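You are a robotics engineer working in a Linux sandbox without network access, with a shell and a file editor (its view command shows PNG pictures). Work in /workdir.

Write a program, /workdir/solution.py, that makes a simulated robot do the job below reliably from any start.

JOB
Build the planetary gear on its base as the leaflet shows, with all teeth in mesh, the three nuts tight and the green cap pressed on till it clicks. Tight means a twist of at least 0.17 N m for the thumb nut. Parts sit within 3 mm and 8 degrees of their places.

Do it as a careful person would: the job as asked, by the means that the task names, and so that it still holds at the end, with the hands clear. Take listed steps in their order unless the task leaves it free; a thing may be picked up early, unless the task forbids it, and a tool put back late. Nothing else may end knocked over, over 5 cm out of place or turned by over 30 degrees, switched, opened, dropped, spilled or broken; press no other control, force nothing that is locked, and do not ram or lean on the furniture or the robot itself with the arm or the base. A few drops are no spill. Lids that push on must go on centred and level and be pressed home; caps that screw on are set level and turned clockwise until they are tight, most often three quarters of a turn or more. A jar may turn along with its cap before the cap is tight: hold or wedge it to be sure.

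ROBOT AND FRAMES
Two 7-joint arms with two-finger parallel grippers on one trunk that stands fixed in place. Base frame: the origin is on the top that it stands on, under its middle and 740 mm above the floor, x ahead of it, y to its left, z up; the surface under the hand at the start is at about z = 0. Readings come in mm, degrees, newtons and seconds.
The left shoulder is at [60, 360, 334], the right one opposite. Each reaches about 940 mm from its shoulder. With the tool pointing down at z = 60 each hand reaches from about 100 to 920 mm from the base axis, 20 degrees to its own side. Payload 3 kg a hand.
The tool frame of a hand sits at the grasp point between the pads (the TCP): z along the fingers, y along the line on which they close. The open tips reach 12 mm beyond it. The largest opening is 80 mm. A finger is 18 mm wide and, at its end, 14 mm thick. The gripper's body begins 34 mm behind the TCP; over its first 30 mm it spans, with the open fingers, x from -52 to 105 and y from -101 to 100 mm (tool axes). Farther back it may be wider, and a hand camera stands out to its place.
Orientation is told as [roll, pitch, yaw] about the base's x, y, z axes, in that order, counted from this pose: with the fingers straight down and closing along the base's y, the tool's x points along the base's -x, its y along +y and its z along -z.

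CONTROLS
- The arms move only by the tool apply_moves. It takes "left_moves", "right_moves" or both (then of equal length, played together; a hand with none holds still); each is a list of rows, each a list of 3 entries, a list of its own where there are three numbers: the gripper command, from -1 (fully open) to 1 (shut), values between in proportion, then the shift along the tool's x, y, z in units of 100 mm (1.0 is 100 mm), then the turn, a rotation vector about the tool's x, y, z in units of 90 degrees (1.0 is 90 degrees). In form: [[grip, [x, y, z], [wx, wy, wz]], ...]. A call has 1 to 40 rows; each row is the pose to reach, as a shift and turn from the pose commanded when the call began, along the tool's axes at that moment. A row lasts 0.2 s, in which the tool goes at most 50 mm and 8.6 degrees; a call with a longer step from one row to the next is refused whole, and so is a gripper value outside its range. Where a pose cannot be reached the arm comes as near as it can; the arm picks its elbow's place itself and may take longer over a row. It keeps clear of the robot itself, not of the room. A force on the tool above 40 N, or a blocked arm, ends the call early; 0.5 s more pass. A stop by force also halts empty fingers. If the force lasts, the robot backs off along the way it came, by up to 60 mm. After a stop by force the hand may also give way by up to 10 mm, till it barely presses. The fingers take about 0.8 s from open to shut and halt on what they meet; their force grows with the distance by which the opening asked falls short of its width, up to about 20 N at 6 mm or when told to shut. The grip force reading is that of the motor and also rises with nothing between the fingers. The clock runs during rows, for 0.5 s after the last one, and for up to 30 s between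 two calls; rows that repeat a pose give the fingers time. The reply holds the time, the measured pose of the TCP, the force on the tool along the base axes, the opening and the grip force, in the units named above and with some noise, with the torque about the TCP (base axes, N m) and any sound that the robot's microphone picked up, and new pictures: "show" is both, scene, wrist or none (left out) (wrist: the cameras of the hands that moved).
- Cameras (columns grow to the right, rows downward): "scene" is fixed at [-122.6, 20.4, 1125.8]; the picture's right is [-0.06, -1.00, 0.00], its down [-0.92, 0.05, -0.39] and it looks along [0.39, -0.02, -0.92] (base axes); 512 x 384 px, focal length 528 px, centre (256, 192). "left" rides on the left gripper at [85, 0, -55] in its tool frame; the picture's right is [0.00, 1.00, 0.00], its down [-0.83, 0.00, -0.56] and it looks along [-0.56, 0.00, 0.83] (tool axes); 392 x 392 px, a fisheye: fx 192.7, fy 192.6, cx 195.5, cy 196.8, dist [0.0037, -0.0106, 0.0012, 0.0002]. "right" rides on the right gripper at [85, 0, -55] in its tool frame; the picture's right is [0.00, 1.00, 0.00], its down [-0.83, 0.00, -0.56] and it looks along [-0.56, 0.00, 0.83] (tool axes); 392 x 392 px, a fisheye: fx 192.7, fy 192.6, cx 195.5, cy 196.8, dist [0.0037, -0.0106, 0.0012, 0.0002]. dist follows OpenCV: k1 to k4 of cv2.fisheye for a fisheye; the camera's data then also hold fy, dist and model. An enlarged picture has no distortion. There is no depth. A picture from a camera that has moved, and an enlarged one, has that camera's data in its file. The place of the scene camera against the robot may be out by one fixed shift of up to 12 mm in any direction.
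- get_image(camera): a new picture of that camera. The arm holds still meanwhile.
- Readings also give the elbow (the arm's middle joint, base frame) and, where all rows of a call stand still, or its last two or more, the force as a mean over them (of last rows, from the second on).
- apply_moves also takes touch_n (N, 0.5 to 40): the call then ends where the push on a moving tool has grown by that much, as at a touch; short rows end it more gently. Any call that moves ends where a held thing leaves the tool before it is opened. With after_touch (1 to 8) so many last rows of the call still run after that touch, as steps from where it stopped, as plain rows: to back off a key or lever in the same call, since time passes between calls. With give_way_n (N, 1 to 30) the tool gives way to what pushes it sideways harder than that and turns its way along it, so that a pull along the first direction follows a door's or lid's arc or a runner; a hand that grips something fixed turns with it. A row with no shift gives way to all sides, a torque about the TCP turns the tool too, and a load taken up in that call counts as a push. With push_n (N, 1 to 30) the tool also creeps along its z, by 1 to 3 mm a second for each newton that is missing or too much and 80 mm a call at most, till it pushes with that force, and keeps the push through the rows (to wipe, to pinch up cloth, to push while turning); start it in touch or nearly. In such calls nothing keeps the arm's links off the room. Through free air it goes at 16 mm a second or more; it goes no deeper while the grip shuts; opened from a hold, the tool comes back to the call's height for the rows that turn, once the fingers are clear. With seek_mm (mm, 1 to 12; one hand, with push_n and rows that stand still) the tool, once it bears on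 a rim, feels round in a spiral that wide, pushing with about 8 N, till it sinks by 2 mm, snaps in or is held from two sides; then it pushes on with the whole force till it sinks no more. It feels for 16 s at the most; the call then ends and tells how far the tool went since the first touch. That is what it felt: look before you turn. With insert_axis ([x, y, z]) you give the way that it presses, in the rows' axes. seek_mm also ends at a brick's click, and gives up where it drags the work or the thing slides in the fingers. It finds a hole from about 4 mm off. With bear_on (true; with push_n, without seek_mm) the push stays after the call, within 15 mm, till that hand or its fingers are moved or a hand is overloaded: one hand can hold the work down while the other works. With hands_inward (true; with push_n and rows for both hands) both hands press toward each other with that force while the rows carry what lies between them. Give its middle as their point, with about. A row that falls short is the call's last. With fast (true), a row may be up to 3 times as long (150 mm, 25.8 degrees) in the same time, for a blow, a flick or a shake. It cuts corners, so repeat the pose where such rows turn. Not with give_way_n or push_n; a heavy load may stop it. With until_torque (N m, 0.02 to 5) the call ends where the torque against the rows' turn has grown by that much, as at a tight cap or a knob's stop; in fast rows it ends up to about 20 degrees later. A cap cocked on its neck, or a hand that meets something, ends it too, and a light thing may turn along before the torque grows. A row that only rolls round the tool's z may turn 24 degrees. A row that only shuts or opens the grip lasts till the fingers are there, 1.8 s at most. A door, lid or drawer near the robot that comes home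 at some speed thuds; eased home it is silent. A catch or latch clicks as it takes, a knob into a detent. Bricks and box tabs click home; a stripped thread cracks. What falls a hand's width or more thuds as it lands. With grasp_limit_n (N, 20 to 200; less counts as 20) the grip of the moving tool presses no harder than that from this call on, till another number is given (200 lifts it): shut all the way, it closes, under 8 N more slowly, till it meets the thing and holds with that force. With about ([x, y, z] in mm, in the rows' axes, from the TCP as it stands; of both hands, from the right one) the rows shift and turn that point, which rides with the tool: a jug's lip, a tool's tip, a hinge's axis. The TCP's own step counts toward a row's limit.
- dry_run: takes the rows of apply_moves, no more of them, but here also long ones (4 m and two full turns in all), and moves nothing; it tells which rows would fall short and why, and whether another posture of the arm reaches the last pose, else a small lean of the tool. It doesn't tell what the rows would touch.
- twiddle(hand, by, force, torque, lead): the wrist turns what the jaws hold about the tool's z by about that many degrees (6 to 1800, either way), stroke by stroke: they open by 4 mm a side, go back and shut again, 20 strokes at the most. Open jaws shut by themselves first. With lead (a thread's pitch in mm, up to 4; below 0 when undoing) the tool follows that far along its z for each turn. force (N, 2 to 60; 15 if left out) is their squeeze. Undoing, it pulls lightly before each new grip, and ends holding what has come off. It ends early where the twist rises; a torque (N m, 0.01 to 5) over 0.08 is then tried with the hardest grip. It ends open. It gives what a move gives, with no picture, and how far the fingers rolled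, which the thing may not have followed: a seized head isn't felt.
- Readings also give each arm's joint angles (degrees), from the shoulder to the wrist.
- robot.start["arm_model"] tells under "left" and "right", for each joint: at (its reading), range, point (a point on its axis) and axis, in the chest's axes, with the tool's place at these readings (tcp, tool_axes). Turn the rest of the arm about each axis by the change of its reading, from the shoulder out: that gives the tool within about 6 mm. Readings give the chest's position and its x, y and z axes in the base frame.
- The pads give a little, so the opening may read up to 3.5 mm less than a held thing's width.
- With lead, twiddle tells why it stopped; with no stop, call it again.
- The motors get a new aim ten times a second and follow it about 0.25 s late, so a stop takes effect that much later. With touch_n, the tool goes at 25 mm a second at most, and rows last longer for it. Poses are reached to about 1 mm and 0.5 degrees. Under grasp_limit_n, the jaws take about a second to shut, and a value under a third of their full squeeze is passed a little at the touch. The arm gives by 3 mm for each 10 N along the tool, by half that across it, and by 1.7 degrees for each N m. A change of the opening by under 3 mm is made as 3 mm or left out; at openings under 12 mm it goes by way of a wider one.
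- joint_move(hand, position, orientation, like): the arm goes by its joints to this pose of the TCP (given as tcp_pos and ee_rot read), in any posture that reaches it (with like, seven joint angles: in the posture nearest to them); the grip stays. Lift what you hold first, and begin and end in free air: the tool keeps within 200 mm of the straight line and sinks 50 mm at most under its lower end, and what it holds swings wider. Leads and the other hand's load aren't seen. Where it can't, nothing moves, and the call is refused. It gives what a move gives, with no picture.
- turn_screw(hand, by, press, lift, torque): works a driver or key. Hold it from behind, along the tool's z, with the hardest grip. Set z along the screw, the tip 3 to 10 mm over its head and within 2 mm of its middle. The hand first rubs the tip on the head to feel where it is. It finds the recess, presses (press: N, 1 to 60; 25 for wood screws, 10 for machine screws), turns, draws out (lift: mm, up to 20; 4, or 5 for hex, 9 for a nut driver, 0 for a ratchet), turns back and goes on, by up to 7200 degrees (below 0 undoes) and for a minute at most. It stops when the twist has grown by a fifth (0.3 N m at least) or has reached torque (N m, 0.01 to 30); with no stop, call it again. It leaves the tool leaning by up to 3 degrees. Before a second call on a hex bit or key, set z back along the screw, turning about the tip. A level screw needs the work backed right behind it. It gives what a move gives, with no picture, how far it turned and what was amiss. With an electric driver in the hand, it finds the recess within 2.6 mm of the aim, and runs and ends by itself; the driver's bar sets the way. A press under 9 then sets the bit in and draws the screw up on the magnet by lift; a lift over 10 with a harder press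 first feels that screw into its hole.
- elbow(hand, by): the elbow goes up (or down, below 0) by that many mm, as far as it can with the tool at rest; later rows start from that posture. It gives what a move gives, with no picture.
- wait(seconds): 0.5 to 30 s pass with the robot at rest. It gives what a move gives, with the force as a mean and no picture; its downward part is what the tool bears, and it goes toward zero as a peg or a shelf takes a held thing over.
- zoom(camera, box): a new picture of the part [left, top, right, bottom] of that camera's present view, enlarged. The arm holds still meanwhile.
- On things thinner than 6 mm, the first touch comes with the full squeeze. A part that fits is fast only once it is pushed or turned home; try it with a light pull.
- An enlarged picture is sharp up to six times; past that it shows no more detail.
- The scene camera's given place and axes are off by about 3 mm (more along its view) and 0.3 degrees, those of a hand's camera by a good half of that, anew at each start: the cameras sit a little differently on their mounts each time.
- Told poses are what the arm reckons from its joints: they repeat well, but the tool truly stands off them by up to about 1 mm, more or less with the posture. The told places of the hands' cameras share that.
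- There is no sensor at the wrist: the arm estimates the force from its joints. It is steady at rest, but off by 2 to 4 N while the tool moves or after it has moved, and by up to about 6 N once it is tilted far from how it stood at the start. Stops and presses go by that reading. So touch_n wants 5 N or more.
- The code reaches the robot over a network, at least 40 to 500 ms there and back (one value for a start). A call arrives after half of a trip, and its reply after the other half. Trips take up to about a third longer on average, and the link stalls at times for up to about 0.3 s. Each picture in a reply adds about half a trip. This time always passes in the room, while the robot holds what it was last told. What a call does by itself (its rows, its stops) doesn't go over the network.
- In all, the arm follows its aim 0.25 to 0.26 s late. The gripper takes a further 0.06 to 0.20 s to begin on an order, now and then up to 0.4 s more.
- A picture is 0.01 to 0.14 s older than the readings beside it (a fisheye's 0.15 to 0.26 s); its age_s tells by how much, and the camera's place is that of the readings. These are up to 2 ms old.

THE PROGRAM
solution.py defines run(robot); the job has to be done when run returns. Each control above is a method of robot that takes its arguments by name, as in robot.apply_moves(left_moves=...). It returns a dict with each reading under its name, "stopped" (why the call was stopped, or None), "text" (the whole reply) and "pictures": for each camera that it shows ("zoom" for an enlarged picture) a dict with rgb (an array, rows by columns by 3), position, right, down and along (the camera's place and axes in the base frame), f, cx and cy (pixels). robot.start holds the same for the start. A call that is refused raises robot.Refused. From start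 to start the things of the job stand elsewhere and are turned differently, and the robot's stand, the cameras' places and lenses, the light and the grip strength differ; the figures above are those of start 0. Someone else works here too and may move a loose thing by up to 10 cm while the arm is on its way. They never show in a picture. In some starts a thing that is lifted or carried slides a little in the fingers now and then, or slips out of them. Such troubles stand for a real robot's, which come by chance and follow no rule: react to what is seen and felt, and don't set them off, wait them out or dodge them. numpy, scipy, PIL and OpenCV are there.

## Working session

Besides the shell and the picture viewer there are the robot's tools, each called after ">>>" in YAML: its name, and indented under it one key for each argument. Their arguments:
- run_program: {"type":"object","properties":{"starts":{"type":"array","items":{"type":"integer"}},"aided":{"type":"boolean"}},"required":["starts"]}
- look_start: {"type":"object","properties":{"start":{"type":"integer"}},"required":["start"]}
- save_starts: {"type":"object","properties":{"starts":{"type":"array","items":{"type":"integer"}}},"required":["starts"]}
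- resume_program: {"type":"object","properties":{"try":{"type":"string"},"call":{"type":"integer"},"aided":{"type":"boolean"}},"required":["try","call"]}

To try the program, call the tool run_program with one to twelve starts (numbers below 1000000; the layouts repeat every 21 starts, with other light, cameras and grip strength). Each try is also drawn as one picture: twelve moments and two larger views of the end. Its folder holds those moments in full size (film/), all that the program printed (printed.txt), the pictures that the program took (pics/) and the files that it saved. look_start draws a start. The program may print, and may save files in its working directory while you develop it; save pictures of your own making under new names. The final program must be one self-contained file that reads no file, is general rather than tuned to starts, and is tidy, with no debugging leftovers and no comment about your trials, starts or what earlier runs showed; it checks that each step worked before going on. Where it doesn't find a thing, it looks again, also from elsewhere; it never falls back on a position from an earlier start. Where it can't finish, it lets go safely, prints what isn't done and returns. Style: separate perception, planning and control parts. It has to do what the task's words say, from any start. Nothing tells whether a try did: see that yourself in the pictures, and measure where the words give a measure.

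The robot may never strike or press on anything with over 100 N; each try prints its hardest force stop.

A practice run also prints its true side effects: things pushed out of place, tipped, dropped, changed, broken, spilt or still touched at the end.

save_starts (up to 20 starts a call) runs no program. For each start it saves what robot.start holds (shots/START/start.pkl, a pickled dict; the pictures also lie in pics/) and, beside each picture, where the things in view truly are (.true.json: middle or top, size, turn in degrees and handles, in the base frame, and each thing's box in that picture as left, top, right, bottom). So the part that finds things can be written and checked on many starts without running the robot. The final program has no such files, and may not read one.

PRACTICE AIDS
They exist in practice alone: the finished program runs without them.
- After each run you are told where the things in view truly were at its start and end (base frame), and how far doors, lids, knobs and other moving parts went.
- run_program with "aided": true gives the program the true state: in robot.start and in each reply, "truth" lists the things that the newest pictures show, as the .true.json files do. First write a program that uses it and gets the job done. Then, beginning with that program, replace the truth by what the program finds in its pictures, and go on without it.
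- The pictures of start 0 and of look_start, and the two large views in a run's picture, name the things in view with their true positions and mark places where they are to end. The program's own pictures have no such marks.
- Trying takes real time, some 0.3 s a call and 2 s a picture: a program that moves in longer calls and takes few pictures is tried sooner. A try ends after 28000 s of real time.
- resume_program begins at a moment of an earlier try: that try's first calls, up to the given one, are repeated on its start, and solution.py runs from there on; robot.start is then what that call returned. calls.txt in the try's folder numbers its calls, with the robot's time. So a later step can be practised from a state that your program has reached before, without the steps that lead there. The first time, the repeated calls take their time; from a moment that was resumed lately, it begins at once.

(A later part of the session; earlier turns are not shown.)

```bash
cd /workdir/dev; cat p4*.py
```

```text
# =============================================================================
# Planning: the gear
# =============================================================================

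class Slot:
    """A part's place in the gear, in the base's frame.
    entry: height above its seat at which the part first meets others; on: the slots that centre it;
    meshes: (slot, ratio) pairs that tell how far it must turn when those are turned."""

    def __init__(self, name, kind, height, entry, yaw=0.0, offset=(0, 0, 0), on=(), meshes=()):
        self.name, self.kind, self.entry, self.on, self.meshes = name, kind, entry, on, meshes
        self.pose = Pose.upright(offset, yaw).raised(height)


def leaflet_steps():
    """The leaflet's steps; each is a list of slots that may be filled in any order."""
    steps, sun = [[Slot("bush", "bush", PLATE_TOP, 14.0)]], None
    for stage, level in ((1, PLATE_TOP), (2, PLATE_TOP + STAGE_HEIGHT)):
        below = [sun] if sun else []
        carrier = Slot(f"carrier {stage}", "carrier", level + 9, 5.0, 60, on=below, meshes=[(s, 1) for s in below])
        ring = Slot(f"ring {stage}", "ring", level, POST_TOP - level)
        planets = [Slot(f"planet {stage}{letter}", "planet", level + 14.5, 16.5, angle + 15, polar(PIN_CIRCLE, angle),
                        [carrier], [(carrier, -2)]) for letter, angle in zip("abc", (60, 180, 300))]
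        sun = Slot(f"sun {stage}", "sun", level + 14, 10.0, on=[carrier],
                   meshes=[(carrier, 2)] + [(planet, -1 / 3) for planet in planets])
        steps += [[carrier], [ring], planets, [sun]]
    bridge = Slot("bridge", "bridge", 62.0, POST_TOP - 62.0)
    nuts = [Slot(f"nut {letter}", "nut", 77.0, POST_TOP - 77.0, offset=polar(POST_CIRCLE, angle))
            for letter, angle in zip("abc", (0, 120, 240))]
    wheel = Slot("wheel", "wheel", 71.0, 6.0, 30, on=[sun, bridge], meshes=[(sun, 1)])
    return steps + [[bridge], nuts, [wheel], [Slot("cap", "cap", 93.7, 5.3, on=[wheel])]]


class Table:
    """What is known of the things on the table."""

    BACKLASH = {"planet": 2.0, "sun": 2.0}

    def __init__(self, shoulders):
        self.columns = [Body(COLUMN, Pose.upright(p * [1, 1, 0])) for p in [*shoulders, np.zeros(3)]]
        self.base = self.leaflet = None
        self.loose, self.built = [], {}

    def things(self, but=None):
        """All that the hands must keep off."""
        known = [self.base, self.leaflet, *self.loose, *self.built.values()]
        return [body for body in known if body is not None and body is not but]

    def wanted(self):
        """How many parts of each kind are not built in yet."""
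        return {kind: count - sum(slot.kind == kind for slot in self.built) for kind, count in COUNT.items()}

    def turn_of(self, slot):
        """How far the slot's part is turned from where the leaflet has it."""
        return wrap(self.built[slot].pose.yaw - self.base.pose.yaw - slot.pose.yaw, PERIOD.get(slot.kind, 1e-9))

    def goal(self, slot):
        """Where the slot's part must go, given how the parts that it sits on and meshes with really lie."""
        pose = self.base.pose @ slot.pose
        position = np.mean([self.built[on].pose.p + about_z(self.turn_of(on)) @ (pose.p - (self.base.pose @ on.pose).p)
                            for on in slot.on] or [pose.p], axis=0)
        turn = sum(ratio * self.turn_of(other) for other, ratio in slot.meshes)
        backlash = self.BACKLASH.get(slot.kind, 0.0)
        return Pose.upright(position, pose.yaw + turn - np.clip(turn, -backlash, backlash))

    def axis(self):
        """A point on the axis that the rings give the gear."""
        return np.mean([part.pose.p for part in self.built.values() if part.kind == "ring"] or [self.base.pose.p], axis=0)

    def level(self, stand=None):
        """Sets the gear upright, at stand if given, with its parts at their known heights."""
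        fitted = self.base.pose
        self.base.pose = stand or Pose.upright([*fitted.apply([0, 0, 40])[:2], fitted.p[2]], fitted.yaw)
        for slot, part in self.built.items():
            local = fitted.inverse() @ part.pose
            part.pose = self.base.pose @ Pose.upright([*local.p[:2], slot.pose.p[2]], local.yaw)


# =============================================================================
# Planning: grips and routes
# =============================================================================

ROUND_GRIPS = {    # width, height of the finger tips above the part's foot
    "bush": (28.0, 2.2), "planet": (18.0, 12.3), "sun": (24.0, 12.0), "nut": (24.5, 5.0), "wheel": (51.8, 17.5),
    "cap": (21.6, 7.5)}
RIMS = {    # width, and height of its middle, of a round part's widest section
    "bush": (28.0, 4.5), "planet": (40.5, 5.0), "sun": (40.5, 5.0), "nut": (24.5, 8.6), "wheel": (51.8, 22.0),
    "cap": (21.6, 10.3)}
WIDE_ROOM, NARROW_ROOM = 15.0, 7.0    # how much wider than a part the fingers open
LEAST_LEAN, MOST_LEAN = -24, 57       # near the table; the camera rises as the hand leans


class Grip:
    """The tool's pose in a part's frame, and the width of what the fingers hold.
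    tips: their height above place; by_corner: leaning pads hold the part near their lowest corner."""

    def __init__(self, place, yaw, width, tips, lean=0.0, by_corner=False):
        turn = about_z(yaw) @ rotation([0, lean, 0]) @ DOWN
        aside = 9.0 * np.clip(lean / 40, -1, 1) * by_corner
        rise = (9.0 - abs(aside)) * math.sin(math.radians(abs(lean))) * by_corner
        self.pose = Pose(turn, place + (tips + rise) * UPRIGHT - turn @ [-aside, 0, TIP])
        self.width, self.lean = width, lean

    def opening(self, room):
        return min(80.0, self.width + room)


def building_grips(kind):
    """Grips by which a part can be put into the gear."""
    if kind == "carrier":    # across two of its pins
        return [Grip(polar(PIN_CIRCLE / 2, a), a + flip, 70.4, 11.0) for a in (60, 180, 300) for flip in (0, 180)]
    if kind == "ring":       # by its wall, between the lugs
        return [Grip(polar(59.2, a), a + flip, 13.5, 15.0 - lean / 6, lean)
                for a in range(5, 360, 10) if 20 < a % 120 < 100 for flip in (90, 270) for lean in (0, 10, 20, 30)]
    if kind == "bridge":     # across an arm, near the middle
        return [Grip(polar(34.0, a), a + flip, 16.1, 9.0) for a in (0, 120, 240) for flip in (0, 180)]
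    if kind == "sun":        # by two flats of its hexagon
        return [Grip(np.zeros(3), a, 15.0, 20.8) for a in range(30, 360, 60)]
    return [Grip(np.zeros(3), a, *ROUND_GRIPS[kind]) for a in range(0, 360, 10)]


def spare_grips(kind):
    """Grips for a part that lies too near the arm's foot, or the gear, for the others."""
    if kind == "carrier":    # by one pin
        return [Grip(polar(PIN_CIRCLE, a), yaw, 8.0, 9.0, lean)
                for a in (0, 120, 240) for yaw in range(0, 360, 15) for lean in (-15, 0, 15, 30)]
    if kind == "bridge":     # by a lug
        return [Grip(polar(POST_CIRCLE, a), a + flip, 19.0, 4.0, lean, by_corner=True)
                for a in (0, 120, 240) for flip in (0, 180) for lean in (-15, 0, 15, 30)]
    return [Grip(np.zeros(3), yaw, *ROUND_GRIPS[kind], lean, by_corner=True) for yaw in range(0, 360, 10)
            for lean in (LEAST_LEAN, -12, 12, 20, 28, 36, 44, 51, MOST_LEAN) if kind in ROUND_GRIPS]


def righting_grips(part):
    """Grips across a round part that lies on its side or head, such that a change of lean turns it upward."""
    if part.kind not in RIMS:
        return []
    width, height = RIMS[part.kind]
    heading = bearing(part.pose.R[:, 2])
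    yaws = range(0, 360, 15) if part.pose.tilt > 168 else (heading, heading + 180)
    grips = [Grip(part.pose.apply(height * UPRIGHT), yaw, width, -depth, lean, by_corner=True)
             for yaw in yaws for lean in (LEAST_LEAN, -12, 0, 15, 30) for depth in (5.0, 3.0)]
    for grip in grips:
        grip.pose = part.pose.inverse() @ grip.pose
    return grips


def righting_lean(in_tool):
    """The hand's lean at which a part that it holds would be upright."""
    axis = DOWN @ in_tool.R[:, 2]
    return wrap(-math.degrees(math.atan2(axis[0], axis[2])) - 16) + 16


def surface_of(bodies):
    return np.vstack([body.surface for body in bodies] + [np.zeros((0, 3))])


def load_box(part, tool):
    local = tool.inverse().apply(part.surface)
    return np.r_[local[:, 0].min(), local[:, 0].max(), local[:, 1].min(), local[:, 1].max(), local[:, 2].max()]


def lowest(tool, boxes):
    return tool.apply(np.vstack([boxes[:, [i, j, 4]] for i in (0, 1) for j in (2, 3)]))[:, 2].min()


def clearance(tool, boxes, points, upward=1.0):
    """Least gap from the hand's boxes to the points and the table; gaps along the tool count upward times."""
    local = (points - tool.p) @ tool.R
    x, y, z = local[(np.abs(local[:, :2]).max(1, initial=0) < 190) & (local[:, 2] < boxes[:, 4].max() + 30)].T[..., None]
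    gaps = np.max([boxes[:, 0] - x, x - boxes[:, 1], boxes[:, 2] - y, y - boxes[:, 3], upward * (z - boxes[:, 4])], 0)
    return float(gaps.min(initial=upward * lowest(tool, boxes)))


class Reach:
    """Where an arm works well, in polar terms around its shoulder."""

    def __init__(self, shoulder):
        self.shoulder, self.sign = shoulder * [1, 1, 0], np.sign(shoulder[1])

    def split(self, tool):
        """Distance and bearing from the shoulder, height, the wrist's turn, and the tool's lean (3 numbers)."""
        offset, upright = tool.p - self.shoulder, Pose(tool.R @ DOWN, tool.p)
        wrist = wrap(upright.yaw - bearing(offset) + 45 * self.sign) - 45 * self.sign
        lean = Rotation.from_matrix(about_z(-upright.yaw) @ upright.R).as_rotvec(degrees=True)
        return np.r_[norm(offset[:2]), bearing(offset), offset[2], wrist, lean]

    def join(self, terms):
        distance, heading, height, wrist = terms[:4]
        return Pose(about_z(heading + wrist) @ rotation(terms[4:]) @ DOWN,
                    self.shoulder + polar(distance, heading) + height * UPRIGHT)

    def strain(self, tool):
        """How awkward the pose is for the arm; infinite where it is out of reach."""
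        distance, heading, _, wrist = self.split(tool)[:4]
        outward, sideways, up = about_z(-heading) @ -tool.R[:, 2]
        inward, aside = math.degrees(math.atan2(outward, up)), math.degrees(math.asin(sideways))
        spare = inward - np.interp(distance, [110, 140, 180, 230, 275, 330, 500], [56, 48, 30, 15, 0, -18, -45])
        stretch = distance + 250 * outward
        off_trunk = np.interp(distance, [520, 680], [78, 68]) + self.sign * heading
        roll = -self.sign * wrist
        if up < 0.45 or spare < 0 or stretch > 740 or off_trunk < 0 or abs(aside) > 30 or not -100 < roll < 185:
            return math.inf
        return (max(0.0, 18 - spare) / 5 + max(0.0, stretch - 520) / 50 + max(0.0, 15 - off_trunk) / 5
                + ((roll - 15) / 110) ** 2 + math.hypot(inward, 1.5 * aside) / 8)

    def between(self, start, goal, step, turn):
        """Terms of poses from start to goal, round the shoulder, about step (mm) and turn (degrees) apart."""
        first, last = self.split(start), self.split(goal)
        count = max(start.apart(goal)[0] / step, max(abs(last - first)[3], start.apart(goal)[1]) / turn)
        return np.linspace(first, last, 2 + int(count))

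    def raised_clear(self, terms, boxes, points):
        """The terms, raised to a gentle arch on which the boxes keep clear of the points."""
        heights = []
        for row in terms:
            tool = self.join(row)
            tool = tool.raised(max(0.0, 30 - lowest(tool, boxes)))
            while clearance(tool, boxes, points) < 12 and tool.p[2] < 330:
                tool = tool.raised(4.0)
            heights.append(tool.p[2])
        steps = np.abs(np.subtract.outer(np.arange(len(terms)), np.arange(len(terms))))
        heights = (heights - 22.0 * np.maximum(steps - 1, 0)).max(1)
        arch = np.minimum(np.maximum.accumulate(heights), np.maximum.accumulate(heights[::-1])[::-1])
        return np.c_[terms[:, :2], arch, terms[:, 3:]]

    def route(self, start, goal, boxes, points, loaded):
        """Legs from start to goal: up, round the shoulder, and down. A load goes the lowest of a few ways."""
        terms, bows = self.between(start, goal, 20, 8), [0.0]
        if loaded:
            terms[1:-1, 2], bows = terms[:, 2].min(), np.array([0.0, -0.12, 0.12, -0.25]) * start.apart(goal)[0]
        ways = []
        for bow in bows:
            bowed = terms[:, 0] + bow * np.sin(np.linspace(0, np.pi, len(terms)))
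            distances = np.clip(bowed, np.minimum(terms[:, 0], 340), np.maximum(terms[:, 0], 540))
            way = self.raised_clear(np.c_[distances, terms[:, 1:]], boxes, points)
            ways.append((way[:, 2].mean() + abs(bow) / 50, [self.join(row) for row in way]))
        across = min(ways, key=lambda way: way[0])[1]
        return [[across[0]], across[1:], [goal]]


class Plan:
    """Take part with grip, by the arm on side, and put it at goal: into slot, or else down on the table."""

    def __init__(self, cost, side, part, grip, goal, slot=None):
        self.cost, self.side, self.part, self.grip, self.goal, self.slot = cost, side, part, grip, goal, slot
        self.grasp, self.release = part.pose @ grip.pose, goal @ grip.pose


class Planner:
    """Finds ways to fill slots, the easiest first."""

    def __init__(self, table, reaches):
        self.table, self.reaches = table, reaches

    def effort(self, side, tool, opening, points):
        """Cost of having the hand there: the arm's strain, and more the tighter the room is."""
        strain = self.reaches[side].strain(tool)
        if strain == math.inf:
            return strain
        room = clearance(tool, hand_boxes(opening), points, upward=4.0)
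        return strain + 25 / min(room, 20) if room >= 3.0 else math.inf

    def obstacles(self, around, but=None):
        points = surface_of(self.table.things(but) + self.table.columns)
        return points[np.linalg.norm(points[:, :2] - around[:2], axis=1) < 280]

    def approach(self, side, part, grip, points):
        """(cost, opening) of coming down around the part; in a tight place the fingers open less."""
        for extra, room in ((0.0, WIDE_ROOM), (4.0, NARROW_ROOM)):
            cost = extra + self.effort(side, part.pose @ grip.pose, grip.opening(room), points)
            if cost < math.inf:
                break
        return cost, grip.opening(room)

    def opening_for(self, plan):
        return self.approach(plan.side, plan.part, plan.grip, self.obstacles(plan.part.pose.p, but=plan.part))[1]

    def pickups(self, side, part, grips, instead=None):
        """The (cost, grip) of those grips by which the part can be taken, the easiest first."""
        points = self.obstacles(part.pose.p, but=instead or part)
        found = [(self.approach(side, part, grip, points)[0], grip) for grip in grips]
        return sorted((pickup for pickup in found if pickup[0] < math.inf), key=lambda pickup: pickup[0])

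    def seatings(self, side, slots, grips, but):
        """For each grip, the (cost, goal, slot) at which the hand can let go of the part."""
        points = self.obstacles(self.table.base.pose.p, but)
        known, found = {}, {grip: [] for grip in grips}
        for slot in slots:
            goal = self.table.goal(slot)
            for turn, grip in itertools.product(range(0, 360, PERIOD.get(slot.kind, 10)), grips):
                turned = goal.turned(turn)
                tool = turned @ grip.pose
                key = (slot, *np.round(np.r_[tool.p, 50 * tool.R[:, 0]], 1))
                if key not in known:
                    known[key] = self.effort(side, tool, grip.opening(NARROW_ROOM), points)
                if known[key] < math.inf:
                    found[grip].append((known[key], turned, slot))
        return found

    def direct(self, slots, parts, sides):
        """Plans that take one of the parts straight to one of the slots."""
        grips, plans = building_grips(slots[0].kind), []
        for side in sides:
            seatings = self.seatings(side, slots, grips, but=parts[0])
            for part in parts:
                for cost, grip in self.pickups(side, part, grips):
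                    options = [(more + abs(wrap(goal.yaw - part.pose.yaw)) / 200, goal, slot)
                               for more, goal, slot in seatings[grip]]
                    for more, goal, slot in sorted(options, key=lambda option: option[0])[:3]:
                        plans.append(Plan(cost + more, side, part, grip, goal, slot))
        return sorted(plans, key=lambda plan: plan.cost)

    def free_spots(self, part):
        """Places on the table with room for the part and the fingers around it, the nearest first."""
        middle = self.table.base.pose.p[1]
        spots = np.array(list(itertools.product(np.arange(200, 580, 20.0), middle + np.arange(-520, 521, 20.0), [0.0])))
        points = surface_of(self.table.things(but=part) + self.table.columns)[::5, :2]
        room = part.shape.radius + 28
        spots = [spot for spot in spots if np.linalg.norm(points - spot[:2], axis=1).min() > room]
        return sorted(spots, key=lambda spot: norm(spot - part.pose.p))

    def relays(self, slots, parts, sides):
        """Plans that set a part down where an arm can take it to one of the slots."""
        grips, plans = building_grips(slots[0].kind), []
        usable = {side: [grip for grip, seats in self.seatings(side, slots, grips, parts[0]).items() if seats]
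                  for side in self.reaches}
        for part, side in itertools.product(parts, sides):
            shoulder = self.reaches[side].shoulder
            pickups = self.pickups(side, part, grips + spare_grips(part.kind))[:12]
            spots = [spot for spot in self.free_spots(part) if pickups and 310 < norm(spot - shoulder) < 640
                     and any(usable[taker] and 320 < norm(spot - reach.shoulder) < 620
                             for taker, reach in self.reaches.items())]
            enough = len(plans) + 20
            for spot in spots[:60]:
                swing = bearing(spot - shoulder) - bearing(part.pose.p - shoulder)
                moved = Part(part.kind, Pose.upright(spot, part.pose.yaw + swing))
                onward = [cost for taker in self.reaches for cost, _ in self.pickups(taker, moved, usable[taker], part)]
                if onward:
                    down = {grip: cost for cost, grip in self.pickups(side, moved, [g for _, g in pickups], part)}
                    plans += [Plan(cost + (down[grip] + min(onward)) / 3, side, part, grip, moved.pose)
                              for cost, grip in pickups if grip in down]
                if len(plans) >= enough:
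                    break
        return sorted(plans, key=lambda plan: plan.cost)

    def layings(self, side, part, in_tool, opening, spots):
        """(cost, pose) of the ways to put a held part down on one of the spots, as nearly upright as the hand can."""
        reach, found = self.reaches[side], []
        leans = {np.clip(righting_lean(in_tool), LEAST_LEAN, most) for most in (MOST_LEAN, 45, 30)}
        for spot in [spot for spot in spots if 310 < norm(spot - reach.shoulder) < 560][:16]:
            points, heading = self.obstacles(spot, but=part), bearing(spot - reach.shoulder)
            for lean, wrist in itertools.product(leans, range(-90, 91, 30)):
                turn = about_z(heading + wrist) @ rotation([0, lean, 0]) @ DOWN @ in_tool.R
                lying = part.shape.surface @ turn.T
                pose = Pose(turn, spot - [*lying.mean(0)[:2], lying[:, 2].min()])
                cost = self.effort(side, pose @ in_tool.inverse(), opening, points)
                if cost < math.inf:
                    found.append((cost + pose.tilt / 2 + norm(spot - part.pose.p) / 100, pose))
        return sorted(found, key=lambda laying: laying[0])

    def rightings(self, slots, parts, sides):
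        """Plans that turn a fallen part as far toward upright as one grip can."""
        def left_over(grip):
            lean = righting_lean(grip.pose.inverse())
            return abs(lean - np.clip(lean, LEAST_LEAN, MOST_LEAN))

        plans = []
        for part, side in itertools.product([part for part in parts if not part.upright], sides):
            spots = self.free_spots(part)
            pickups = self.pickups(side, part, righting_grips(part))
            for cost, grip in sorted(pickups, key=lambda pickup: pickup[0] + left_over(pickup[1]) / 2)[:6]:
                layings = self.layings(side, part, grip.pose.inverse(), grip.opening(NARROW_ROOM), spots)
                plans += [Plan(cost + more, side, part, grip, pose) for more, pose in layings[:3]]
        return sorted(plans, key=lambda plan: plan.cost)
```

```bash
cd /workdir/dev; cat p5*.py p6*.py
```

```text
# =============================================================================
# Control
# =============================================================================

class Trouble(Exception):
    """A step did not go as planned."""


def tool_pose(reply, side):
    turn = Rotation.from_euler("xyz", reply[f"{side}_ee_rot"], degrees=True).as_matrix()
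    return Pose(turn @ DOWN, reply[f"{side}_tcp_pos"])


def camera_pose(picture):
    axes = np.array([picture["right"], picture["down"], picture["along"]]).T
    return Pose(Rotation.from_matrix(axes).as_matrix(), picture["position"])


def eased(strides, ramp):
    """Shares of a way that is so many full strides long; the first and last ramp strides are shorter."""
    count = math.ceil(strides) + ramp
    lengths = np.minimum(1.0, np.minimum(np.arange(1, count + 1), np.arange(count, 0, -1)) / (ramp + 1))
    return np.cumsum(lengths) / lengths.sum()


def paced(waypoints, step, turn):
    """Poses along the waypoints, at most step (mm) and turn (degrees) apart, that start and end gently."""
    efforts = [max(np.divide(a.apart(b), (step, turn))) for a, b in zip(waypoints, waypoints[1:])]
    marks = np.r_[0.0, np.cumsum(efforts)]
    if marks[-1] < 0.01:
        return []
    places = np.interp(eased(marks[-1], 2 if step > 8 else 0) * marks[-1], marks, np.arange(len(marks)))
    index = np.minimum(places.astype(int), len(efforts) - 1)
    return [waypoints[i].toward(waypoints[i + 1], place - i) for i, place in zip(index, places)]


class Camera:
    """A hand's camera. Its place on the hand is calibrated on the open finger pads."""

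    def __init__(self, robot, side):
        self.robot, self.side = robot, side
        self.sample = robot.start["pictures"][side]
        told = tool_pose(robot.start, side).inverse() @ camera_pose(self.sample)
        pads = Body(PadOutline(), Pose.upright(np.zeros(3)))
        view = View(self.sample, told)
        search(view, [pads], [], grid(0.7, *5.0 * np.eye(3)), [np.eye(3)], 0.4)
        refine([view], [Freedom([pads], [3, 3, 3, 0, 0, 0], pads.pose)], reaches=(1.0, 0.8, 0.6, 0.6))
        self.mount = told.shifted(-pads.pose.p)

    def view(self, tool, opening, picture=None):
        return View(picture or self.sample, tool @ self.mount, [finger_body(tool, opening)])

    def look(self, tool, opening, points=None):
        """A picture with the tool at that pose, enlarged around the points if given."""
        box = None if points is None else self.box_around(tool, points)
        if box is None:
            picture = self.robot.get_image(camera=self.side)["pictures"][self.side]
        else:
            picture = self.robot.zoom(camera=self.side, box=box)["pictures"]["zoom"]
        return self.view(tool, opening, picture)

    def box_around(self, tool, points):
        """The part of the fisheye picture whose enlargement shows the points; None if they fill too much of it."""
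        view = View(self.sample, tool @ self.mount)
        local = view.pose.inverse().apply(points)
        slopes = local[:, :2] / np.maximum(local[:, 2:], 1.0)
        middle, half = (slopes.min(0) + slopes.max(0)) / 2, max(np.ptp(slopes, axis=0).max() / 2, 0.2)
        if half > 0.85:
            return None
        corners = middle + half * np.array([[-1, -1], [1, -1], [-1, 1], [1, 1]])
        (a, b, c, d) = view.project(view.pose.apply(np.c_[corners, np.ones(4)]))
        box = [max(a[0], c[0]), max(a[1], b[1]), min(b[0], d[0]), min(c[1], d[1])]
        return [int(edge) for edge in np.clip(np.round(box), 0, view.rgb.shape[0])]


class Arm:
    """An arm with its gripper. aim is the pose last commanded, tool the pose last measured,
    and lately the pose of a moment before that."""

    def __init__(self, robot, side):
        self.robot, self.side = robot, side
        self.camera = Camera(robot, side)
        self.model = robot.start["arm_model"][side]
        self.reach = Reach(np.array(robot.start["chest position"]) + self.model["point"][0])
        self.grip, self.heard = -1.0, ""
        self.read(robot.start)
        self.aim = self.lately = self.tool

    def read(self, reply):
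        self.tool, self.opening = tool_pose(reply, self.side), reply[f"{self.side}_opening"]
        self.joints = reply[f"{self.side}_joint angles"]
        self.heard += str(reply.get("heard", ""))
        return reply["stopped"]

    def rows(self, poses):
        rows, turn = [], np.zeros(3)
        for step in (self.aim.inverse() @ pose for pose in poses):
            short = Rotation.from_matrix(step.R).as_rotvec(degrees=True)
            turn = min(short, short - 360 * short / max(norm(short), 1e-9), key=lambda way: norm(way - turn))
            rows.append([self.grip, (step.p / 100).tolist(), (turn / 90).tolist()])
        return {f"{self.side}_moves": rows}

    def play(self, poses, most=160, **options):
        """Goes through the poses, turning by at most so many degrees a call; returns why it was stopped, or None."""
        while poses:
            count = next((n for n, pose in enumerate(poses) if n == 40 or self.aim.apart(pose)[1] > most), len(poses))
            try:
                stopped = self.read(self.robot.apply_moves(**self.rows(poses[:count]), **options))
            except self.robot.Refused as refusal:
                raise Trouble(f"a move was refused: {refusal}") from None
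            passed = [self.aim] * 3 + poses[:count]
            reached = max(2, np.argmin([norm(pose.p - self.tool.p) for pose in passed]))
            self.lately = passed[reached - 2].toward(passed[reached - 1], 0.5)
            self.aim, poses = poses[count - 1], poses[count:]
            if stopped or self.aim.apart(self.tool)[0] > 8:
                self.aim = self.tool
                return stopped or "fell short"
        return None

    def travel(self, legs, step=44.0, turn=7.8, rest=0):
        """Goes along the legs through free air, and then rests for that many rows."""
        poses, start = [], self.aim
        for leg in legs:
            poses += paced([start] + leg, step, turn)
            start = leg[-1]
        stopped = self.play(poses + [start] * rest)
        if stopped:
            raise Trouble(f"the {self.side} arm was stopped: {stopped}")

    def glide(self, goal, step=6.0):
        """A short, slow move through free air; the next move makes up for a part of its error."""
        self.travel([[goal]], step, step / 2)
        self.aim = self.aim.toward(self.tool, 0.4)

    def feel(self, goal, step, force=8.0):
        """Moves toward the goal until the tool meets something; returns whether it did."""
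        start, way = self.aim, goal.p - self.aim.p
        if not self.play(paced([start, goal], step, 2.0), touch_n=force):
            return False
        self.aim = start.toward(goal, (self.tool.p - start.p) @ way / (way @ way))
        return True

    def seek(self, width, force):
        """Feels round in a spiral for the way in."""
        self.play([self.aim] * 2, push_n=force, seek_mm=width)
        self.aim = self.tool

    def press(self, force):
        """Pushes along the tool with that force, and comes away again."""
        self.play([self.aim] * 15, push_n=force)
        self.play(paced([self.aim, self.aim.shifted(-30 * self.aim.R[:, 2])], 10.0, 1.0))
        self.aim = self.tool

    def reaches(self, poses):
        """Whether the arm could go through the poses."""
        way = [self.reach.join(terms) for start, goal in zip([self.aim] + poses, poses)
               for terms in self.reach.between(start, goal, 120, 40)[1:]]
        return "fall short" not in self.robot.dry_run(**self.rows(way))["text"]

    def open_to(self, opening):
        self.grip = 1 - opening / 40
        self.play([self.aim])

    def shut(self):
        self.grip = 1.0
        self.play([self.aim, self.aim])

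    def holds(self, width):
        return width - 4.5 < self.opening < width + 2.5

    def empty(self):
        return self.opening < 2.5

    def look(self, points=None):
        return self.camera.look(self.tool, self.opening, points)

    def twist(self):
        """How far the upper arm has turned away from the plain posture, in which the elbow is up."""
        return abs(self.joints[2])

    def untwist(self):
        """Takes the joints back to the plain posture; the tool, which must be in free air, ends where it is."""
        shoulder = self.reach.split(self.aim)[1] * self.model["axis"][0][2]
        orientation = Rotation.from_matrix(self.aim.R @ DOWN).as_euler("xyz", degrees=True)
        try:
            stopped = self.read(self.robot.joint_move(hand=self.side, position=self.aim.p.tolist(),
                                                      orientation=orientation.tolist(),
                                                      like=[float(shoulder), -20, 0, 145, 0, 55, 0]))
        except self.robot.Refused:
            return
        if stopped or self.aim.apart(self.tool)[0] > 3:
            self.aim = self.tool

    def roll_room(self):
        """How far the wrist can roll the tool back (below 0) and on about its z."""
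        sense = np.sign(np.dot(self.model["axis"][6], self.model["tool_axes"][2]))
        return np.sort(sense * (np.array(self.model["range"][6]) - self.joints[6])) + [14, -14]

    def roll(self, angle, pace=22.0, sink=0.0, **options):
        """Sets the fingers, sinks, and rolls about the tool's z by pace degrees a row; returns why it was stopped."""
        start = self.aim.shifted(sink * self.aim.R[:, 2])
        angles = np.r_[0.0, angle * eased(abs(angle) / pace, 2)]
        return self.play([self.aim] + [start @ Pose.upright(np.zeros(3), angle) for angle in angles], 360, **options)


# =============================================================================
# The job
# =============================================================================

def overlook(x, y, z, lean=20.0, yaw=0.0):
    """A tool pose from which the hand's camera looks down at the table."""
    return Pose(about_z(yaw) @ rotation([0, lean, 0]) @ DOWN, [x, y, z])


def spread(points, margin):
    """The points, shifted by margin to each side."""
    return np.vstack([points + polar(margin, angle) for angle in range(0, 360, 45)])


class Job:
    SIGN = {"left": 1, "right": -1}
    TRIES = 5
    FIRMLY_HELD = ("bush", "ring", "carrier", "bridge", "wheel")    # these may feel for their way in
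    NUT_PITCH, NUT_TORQUE = 1.0, 0.17
    NUT_RUN = 6.5 * 360    # a nut is down after six turns

    def __init__(self, robot):
        self.arms = {side: Arm(robot, side) for side in self.SIGN}
        self.table = Table([arm.reach.shoulder for arm in self.arms.values()])
        self.planner = Planner(self.table, {side: arm.reach for side, arm in self.arms.items()})
        self.steps = leaflet_steps()
        self.parked, self.doubts = set(), []
        self.stand = None   # the base's pose as last seen from above
        self.held = None    # (arm, part, grip, the part's pose in the tool's frame)

    # --- getting about ---

    def go(self, arm, goal):
        """Takes the hand, with what it holds, to the goal on a safe route."""
        boxes, load = hand_boxes(max(arm.opening, 40 * (1 - arm.grip))), None
        if self.held and self.held[0] is arm:
            _, load, _, in_tool = self.held
            load.pose = arm.aim @ in_tool
            boxes = np.vstack([boxes, load_box(load, arm.aim)])
        self.parked.discard(arm.side)
        arm.travel(arm.reach.route(arm.aim, goal, boxes, surface_of(self.table.things(but=load)), bool(load)), rest=1)

    def park(self, arm):
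        if arm.side not in self.parked:
            if arm.aim.p[2] < 200:
                self.go(arm, arm.aim.raised(200 - arm.aim.p[2]))
            self.go(arm, arm.reach.join([400, 45 * self.SIGN[arm.side], 300, 0, 0, 0, 0]))
            self.parked.add(arm.side)

    def use(self, side):
        """The arm on that side, with the other one out of its way."""
        for arm in self.arms.values():
            if arm.side != side:
                self.park(arm)
        return self.arms[side]

    # --- looking for things ---

    def overhead(self, arm):
        return Overhead(arm.look(), self.table.columns + [arm.fingers()])

    def survey(self):
        """Finds the base, the leaflet and all loose parts; looks from more places while some are missing."""
        table, overheads = self.table, []
        for arm in sorted(self.arms.values(), key=lambda arm: self.SIGN[arm.side] * arm.aim.p[1]):
            arm.grip = -1.0
            if not table.leaflet:
                self.go(arm, arm.aim.raised(max(0.0, 330 - arm.aim.p[2])))
            self.go(arm, overlook(430, 300 * self.SIGN[arm.side], 330))
        overheads += [self.overhead(arm) for arm in self.arms.values()]
        for side, viewpoint in self.more_viewpoints():
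            table.base = table.base or find_base(overheads)
            table.leaflet = table.leaflet or find_leaflet(overheads)
            if table.base and table.leaflet:
                table.loose = find_parts(overheads, table.base, [table.leaflet, *table.built.values()], table.wanted())
                if len(table.loose) == sum(table.wanted().values()):
                    return
            if viewpoint is not None:
                arm = self.use(side)
                self.go(arm, viewpoint)
                overheads.append(self.overhead(arm))
        if not table.base:
            raise Trouble("the base is not to be seen")

    def more_viewpoints(self):
        middle = self.table.base.pose.p[1] if self.table.base else 0.0
        for x, aside, z in ((430, 120, 210), (450, 420, 220), (380, 60, 260)):
            for side, sign in self.SIGN.items():
                yield side, overlook(x, middle + sign * aside, z)
        yield None, None

    def sight(self, arm, plan):
        """Takes a close look at a loose part, from as nearly straight above it as there is room for."""
        part, points = plan.part, surface_of(self.table.things() + self.table.columns)
        hover = self.hover(plan)
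        for shift in (85, 65, 45, 25) if plan.grip.lean == 0 else ():
            pose = hover.shifted(-shift * hover.R[:, 0]).raised(15)
            if arm.reach.strain(pose) < 8 and clearance(pose, hand_boxes(80), points) > 18 and arm.reaches([pose]):
                hover = pose
                break
        self.go(arm, hover)
        others = [arm.fingers(), self.table.base] + [p for p in self.table.loose if p is not part]
        if locate_loose(arm.look(spread(part.surface, 14)), part, others) < 0.5:
            raise Trouble(f"the {part.kind} is not where it was")

    def inspect(self, arm):
        """Looks at the whole gear from above; returns the supports of its parts."""
        table = self.table
        poses = [Pose(about_z(yaw) @ DOWN, table.base.pose.p + polar(45, yaw) + 150 * UPRIGHT) for yaw in range(0, 360, 10)]
        poses.sort(key=lambda pose: arm.reach.strain(pose) + abs(arm.reach.split(pose) - arm.reach.split(arm.aim))[3] / 60)
        self.go(arm, next((pose for pose in poses[:18:3] if arm.reaches([pose])), poses[0]))
        table.level(self.stand)
        view = arm.look(spread(table.base.pose.p + 35 * UPRIGHT, 88))
        support = locate_gear(view, table.base, table.built.values(), self.blockers(arm), 2.5 if self.stand else 7.0)
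        table.level()
        self.stand = table.base.pose.raised(BASE_FEET - table.base.pose.p[2])
        return support

    def carried(self):
        arm, part, _, in_tool = self.held
        part.pose = arm.tool @ in_tool
        return part

    def blockers(self, arm):
        """What may hide the gear from the arm's camera."""
        if self.held:
            self.carried()
        return [arm.fingers()] + [part for part in self.table.loose if norm(part.pose.p - self.table.base.pose.p) < 220]

    # --- taking and placing ---

    def choose(self, slots, parts, sides, near=None):
        """The easiest plan that the arm can really follow: straight into the gear, or else by way of the table."""
        for find in (self.planner.direct, self.planner.relays):
            plans, refused = find(slots, parts, sides), []
            if near:
                plans.sort(key=lambda plan: plan.cost + near.apart(plan.grasp)[1] / 15)
            for plan in plans:
                if len(refused) == 14:
                    break
                if any(pose.apart(bad)[0] < 20 and pose.apart(bad)[1] < 7 and side == plan.side
                       for side, bad in refused for pose in (plan.grasp, plan.release)):
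                    continue
                arm = self.use(plan.side)
                if not arm.reaches([self.hover(plan), plan.grasp, plan.grasp.raised(40)]):
                    refused.append((plan.side, plan.grasp))
                elif not arm.reaches([self.hover(plan), plan.release.raised(60), plan.release]):
                    refused.append((plan.side, plan.release))
                else:
                    return plan
        return None

    @staticmethod
    def hover(plan):
        return plan.grasp.shifted(-(85 if plan.part.shape.radius > 60 else 50) * plan.grasp.R[:, 2])

    def fetch(self, slots):
        """Picks up a part for one of the slots; returns the plan for it."""
        kind = slots[0].kind
        for _ in range(4):
            plan = self.choose(slots, [part for part in self.table.loose if part.kind == kind], self.arms)
            if not plan:
                raise Trouble(f"no {kind} is within reach")
            arm = self.use(plan.side)
            arm.grip = 1 - plan.grip.opening(GRIP_ROOM) / 40
            self.sight(arm, plan)
            plan = self.choose(slots, [plan.part], [arm.side], near=arm.aim)
            if plan:
                self.grasp(arm, plan)
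                return plan
        raise Trouble(f"there is no room to grip a {kind}")

    def grasp(self, arm, plan):
        part, grip = plan.part, plan.grip
        arm.grip = 1 - grip.opening(GRIP_ROOM) / 40
        above = plan.grasp.shifted(-(part.shape.height + 8) * plan.grasp.R[:, 2])
        self.go(arm, above.shifted(-10 * above.R[:, 2]))
        arm.glide(above)
        if arm.feel(plan.grasp, 5.0) and arm.tool.apart(plan.grasp)[0] > 1.5:
            raise Trouble(f"the fingers met something above the {part.kind}")
        arm.shut()
        if not arm.holds(grip.width):
            raise Trouble(f"the fingers missed the {part.kind}")
        in_tool = arm.tool.inverse() @ part.pose
        self.held = (arm, part, grip, in_tool.shifted([0, grip.pose.inverse().p[1] - in_tool.p[1], 0]))

    def let_go(self, rise):
        arm, _, grip, _ = self.held
        arm.open_to(grip.opening(RELEASE_ROOM))
        self.held = None
        arm.travel([[arm.aim.shifted(-rise * arm.aim.R[:, 2])]], 16.0)

    def check_hold(self):
        arm, part, grip, _ = self.held
        if not arm.holds(grip.width):
            raise Trouble(f"the {part.kind} slipped out of the fingers")

    def set_down(self, goal):
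        """Puts the held part down on the table."""
        arm, part, _, in_tool = self.held
        release = goal @ in_tool.inverse()
        self.go(arm, release.raised(30))
        self.check_hold()
        arm.feel(release.raised(-1.0), 4.0, 6.0)
        if arm.tool.p[2] > release.p[2] + 7:
            raise Trouble(f"something is in the way under the {part.kind}")
        part.pose = goal
        self.let_go(45.0)

    def line_up(self, plan):
        """Looks at the held part over its slot; returns the tool's pose with the part seated."""
        arm, part, grip, in_tool = self.held
        table = self.table
        table.level(self.stand)
        goal = self.turned_like(plan)
        over = (goal @ in_tool.inverse()).raised(plan.slot.entry + (12 if part.shape.radius > 60 else 16))
        if norm((over.p - arm.aim.p)[:2]) > 6:
            self.go(arm, over.raised(5))
        arm.glide(over)
        self.check_hold()
        view = arm.look(np.vstack([spread(self.carried().surface, 7), spread(goal.p, 32)]))
        blockers = self.blockers(arm)
        support, slid = locate_held(view, part, arm.tool, [arm.fingers()])
        if support < 0.4:
            raise Trouble(f"the {part.kind} sits askew in the fingers")
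        locate_gear(view, table.base, table.built.values(), blockers)
        table.level()
        seen = arm.tool.inverse() @ part.pose
        if slid:
            self.held = (arm, part, grip, seen)
        return self.turned_like(plan) @ seen.inverse(), seen

    def turned_like(self, plan):
        """The slot's goal as now known, turned to the like position that the plan has chosen."""
        goal = self.table.goal(plan.slot)
        turn = plan.goal.yaw - goal.yaw
        return goal.turned(turn - wrap(turn, PERIOD.get(plan.slot.kind, 1e-9)))

    def lower(self, arm, seat, entry, seek):
        """Lowers the held part toward its seat; returns how far short of it the part stopped."""
        arm.glide(seat.raised(entry + 6))
        arm.glide(seat.raised(entry + 2), 2.0)
        depth = min(entry, 5.0)
        if arm.feel(seat.raised(entry - depth), 1.2, 5.0):
            if seek and arm.tool.p[2] > seat.p[2] + max(entry - 3.5, 2.6):
                arm.seek(2.5, 4.0)
        elif entry > depth:
            arm.feel(seat.raised(0.5), 4.0)
        return arm.tool.p[2] - seat.p[2]

    def insert(self, plan):
        """Seats the held part in its slot."""
        arm, slot = self.arms[plan.side], plan.slot
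        for attempt, nudge in enumerate((0.0, 0.0, 1.0, -1.0)):
            seat, seen = self.line_up(plan)
            seat = seat.shifted(nudge * seat.R[:, 0])
            for turn in (0, 20, -20) if slot.kind == "wheel" else (0,):
                short = self.lower(arm, seat.turned(turn), slot.entry, attempt > 0 and slot.kind in self.FIRMLY_HELD)
                self.check_hold()
                if short < {"nut": slot.entry + 1.5, "cap": slot.entry - 2}.get(slot.kind, 2.6):
                    return seen
                arm.glide(arm.aim.raised(6))
        raise Trouble(f"the {slot.name} does not go into its place")

    def square_up(self, arm, slot, seen):
        """Takes up the gears' play: moves a seated sun or carrier to the axis, and turns a carrier as in the leaflet."""
        seated = arm.tool @ seen
        turn = wrap((self.table.base.pose @ slot.pose).yaw - seated.yaw, PERIOD["carrier"]) * (slot.kind == "carrier")
        shift = (self.table.axis() - seated.p) * [1, 1, 0] * bool(slot.on)
        if abs(turn) > 1.5 or norm(shift) > 0.9:
            arm.glide(arm.tool.turned(turn, seated.p).shifted(shift), 3.0)

    def screw(self, arm, angle, floor):
        """Turns the nut between the fingers clockwise, with a new grip whenever the wrist runs out of room.
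        The tool follows the nut down as far as floor, and slows down near the end."""
        for _ in range(14):
            stroke, arm.grip = max(0.0, min(angle, arm.roll_room()[1])), 1.0
            brisk = np.clip(angle - 250, 0, stroke)
            if not any(arm.roll(share, pace) for share, pace in ((brisk, 22.0), (stroke - brisk, 8.0)) if share > 1):
                angle -= stroke
            self.check_hold()
            arm.grip = 1 - self.held[2].opening(RELEASE_ROOM) / 40
            sink = min(self.NUT_PITCH * stroke / 360, arm.aim.p[2] - floor)
            arm.roll(max(arm.roll_room()[0], -angle - 80), sink=sink)
            if angle < 1:
                return

    def tighten(self, arm, slot, seen):
        """Screws the held nut down till the fingers slide on it; checks its height, and the twist that it resists."""
        table, angle = self.table, self.NUT_RUN
        floor = (table.goal(slot) @ seen.inverse()).p[2] + 0.5
        bridge = next(part for part in table.built.values() if part.kind == "bridge")
        for _ in range(3):
            self.screw(arm, angle, floor)
            arm.grip = 1.0
            resists = arm.roll(70.0, 5.0, until_torque=self.NUT_TORQUE)
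            self.check_hold()
            table.level(self.stand)
            view = arm.look(spread(table.goal(slot).p, 30))
            locate_gear(view, table.base, table.built.values(), self.blockers(arm))
            table.level()
            gap = height_of_nut(view, self.carried(), bridge, [arm.fingers()])
            if resists and gap < 2.0:
                return
            angle = 360 * max(gap, 1.0) / self.NUT_PITCH
        self.doubts.append(f"{slot.name} is not screwed down" if gap >= 2.0 else f"{slot.name} may not be tight")

    def press_home(self, arm, cap):
        """Presses on the cap with the shut fingers until it clicks."""
        arm.grip = 1.0
        yaw = Pose(arm.aim.R @ DOWN, arm.aim.p).yaw
        above = Pose(about_z(yaw) @ DOWN, cap.pose.p).raised(cap.shape.height + TIP + 10)
        arm.glide(above.raised(12))
        for _ in range(3):
            arm.glide(above)
            arm.feel(above.raised(-12), 2.0, 6.0)
            arm.press(29.0)
            if "snap" in arm.heard or "click" in arm.heard:
                return
        self.doubts.append("the cap was not heard to click")

    def fill(self, slots):
        """Fills one of the slots, or brings a part for them within reach."""
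        plan = self.fetch(slots)
        if not plan.slot:
            self.set_down(plan.goal)
            return
        arm, part, slot = self.arms[plan.side], plan.part, plan.slot
        arm.heard = ""
        seen = self.insert(plan)
        if slot.kind in ("carrier", "sun"):
            self.square_up(arm, slot, seen)
        if slot.kind == "nut":
            self.tighten(arm, slot, seen)
        seated = arm.tool @ seen
        part.pose = Pose.upright([*seated.p[:2], self.table.goal(slot).p[2]], seated.yaw)
        self.table.loose.remove(part)
        self.table.built[slot] = part
        self.let_go(28.0)
        if slot.kind == "cap":
            self.press_home(arm, part)
        if slot.kind != "nut" and self.inspect(arm)[part] < 0.4:
            print(f"the {slot.name} looks out of place")

    def put_away(self):
        """Sets what the fingers still hold down on a free spot, and takes the hands up."""
        if self.held and self.held[0].holds(self.held[2].width):
            arm, part, grip, in_tool = self.held
            pose, shoulder = arm.aim @ in_tool, arm.reach.shoulder
            points = self.planner.obstacles(pose.p, but=part)
            goals = [Pose.upright(spot, pose.yaw + bearing(spot - shoulder) - bearing(pose.p - shoulder))
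                     for spot in self.planner.free_spots(part) if 330 < norm(spot - shoulder) < 560]
            goals.sort(key=lambda goal: norm(goal.p - pose.p) + 100 * (norm((goal.p - pose.p)[:2]) < 50))
            self.set_down(next((goal for goal in goals if self.planner.effort(
                arm.side, goal @ in_tool.inverse(), grip.opening(RELEASE_ROOM), points, 3.0) < math.inf), goals[0]))
        self.held = None
        for arm in self.arms.values():
            if arm.aim.p[2] < 190:
                arm.open_to(min(80.0, arm.opening + RELEASE_ROOM))
                self.go(arm, arm.aim.raised(200 - arm.aim.p[2]))

    def recover(self):
        """Frees the hands and looks at everything anew."""
        self.put_away()
        self.survey()

    def build(self):
        for step in self.steps:
            troubles, upset = 0, False
            while slots := [slot for slot in step if slot not in self.table.built]:
                try:
                    if upset:
                        self.recover()
                    upset = False
                    if not self.stand:
                        self.inspect(self.use("left" if self.table.base.pose.p[1] > -30 else "right"))
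                    self.fill(slots)
                except Trouble as trouble:
                    print(f"Trouble: {trouble}.")
                    troubles, upset = troubles + 1, True
                    if troubles == self.TRIES:
                        raise

    def withdraw(self):
        for action in [self.put_away] + [partial(self.park, arm) for arm in self.arms.values()]:
            try:
                action()
            except Trouble as trouble:
                print(f"Trouble while withdrawing: {trouble}.")


def run(robot):
    job = Job(robot)
    try:
        job.survey()
        job.build()
    except Trouble as trouble:
        missing = [slot.name for step in job.steps for slot in step if slot not in job.table.built]
        job.doubts.append(f"stopped because {trouble}; not built in: {', '.join(missing)}")
    job.withdraw()
    print("Not done: " + "; ".join(job.doubts) + "." if job.doubts else "The gear is built.")
```

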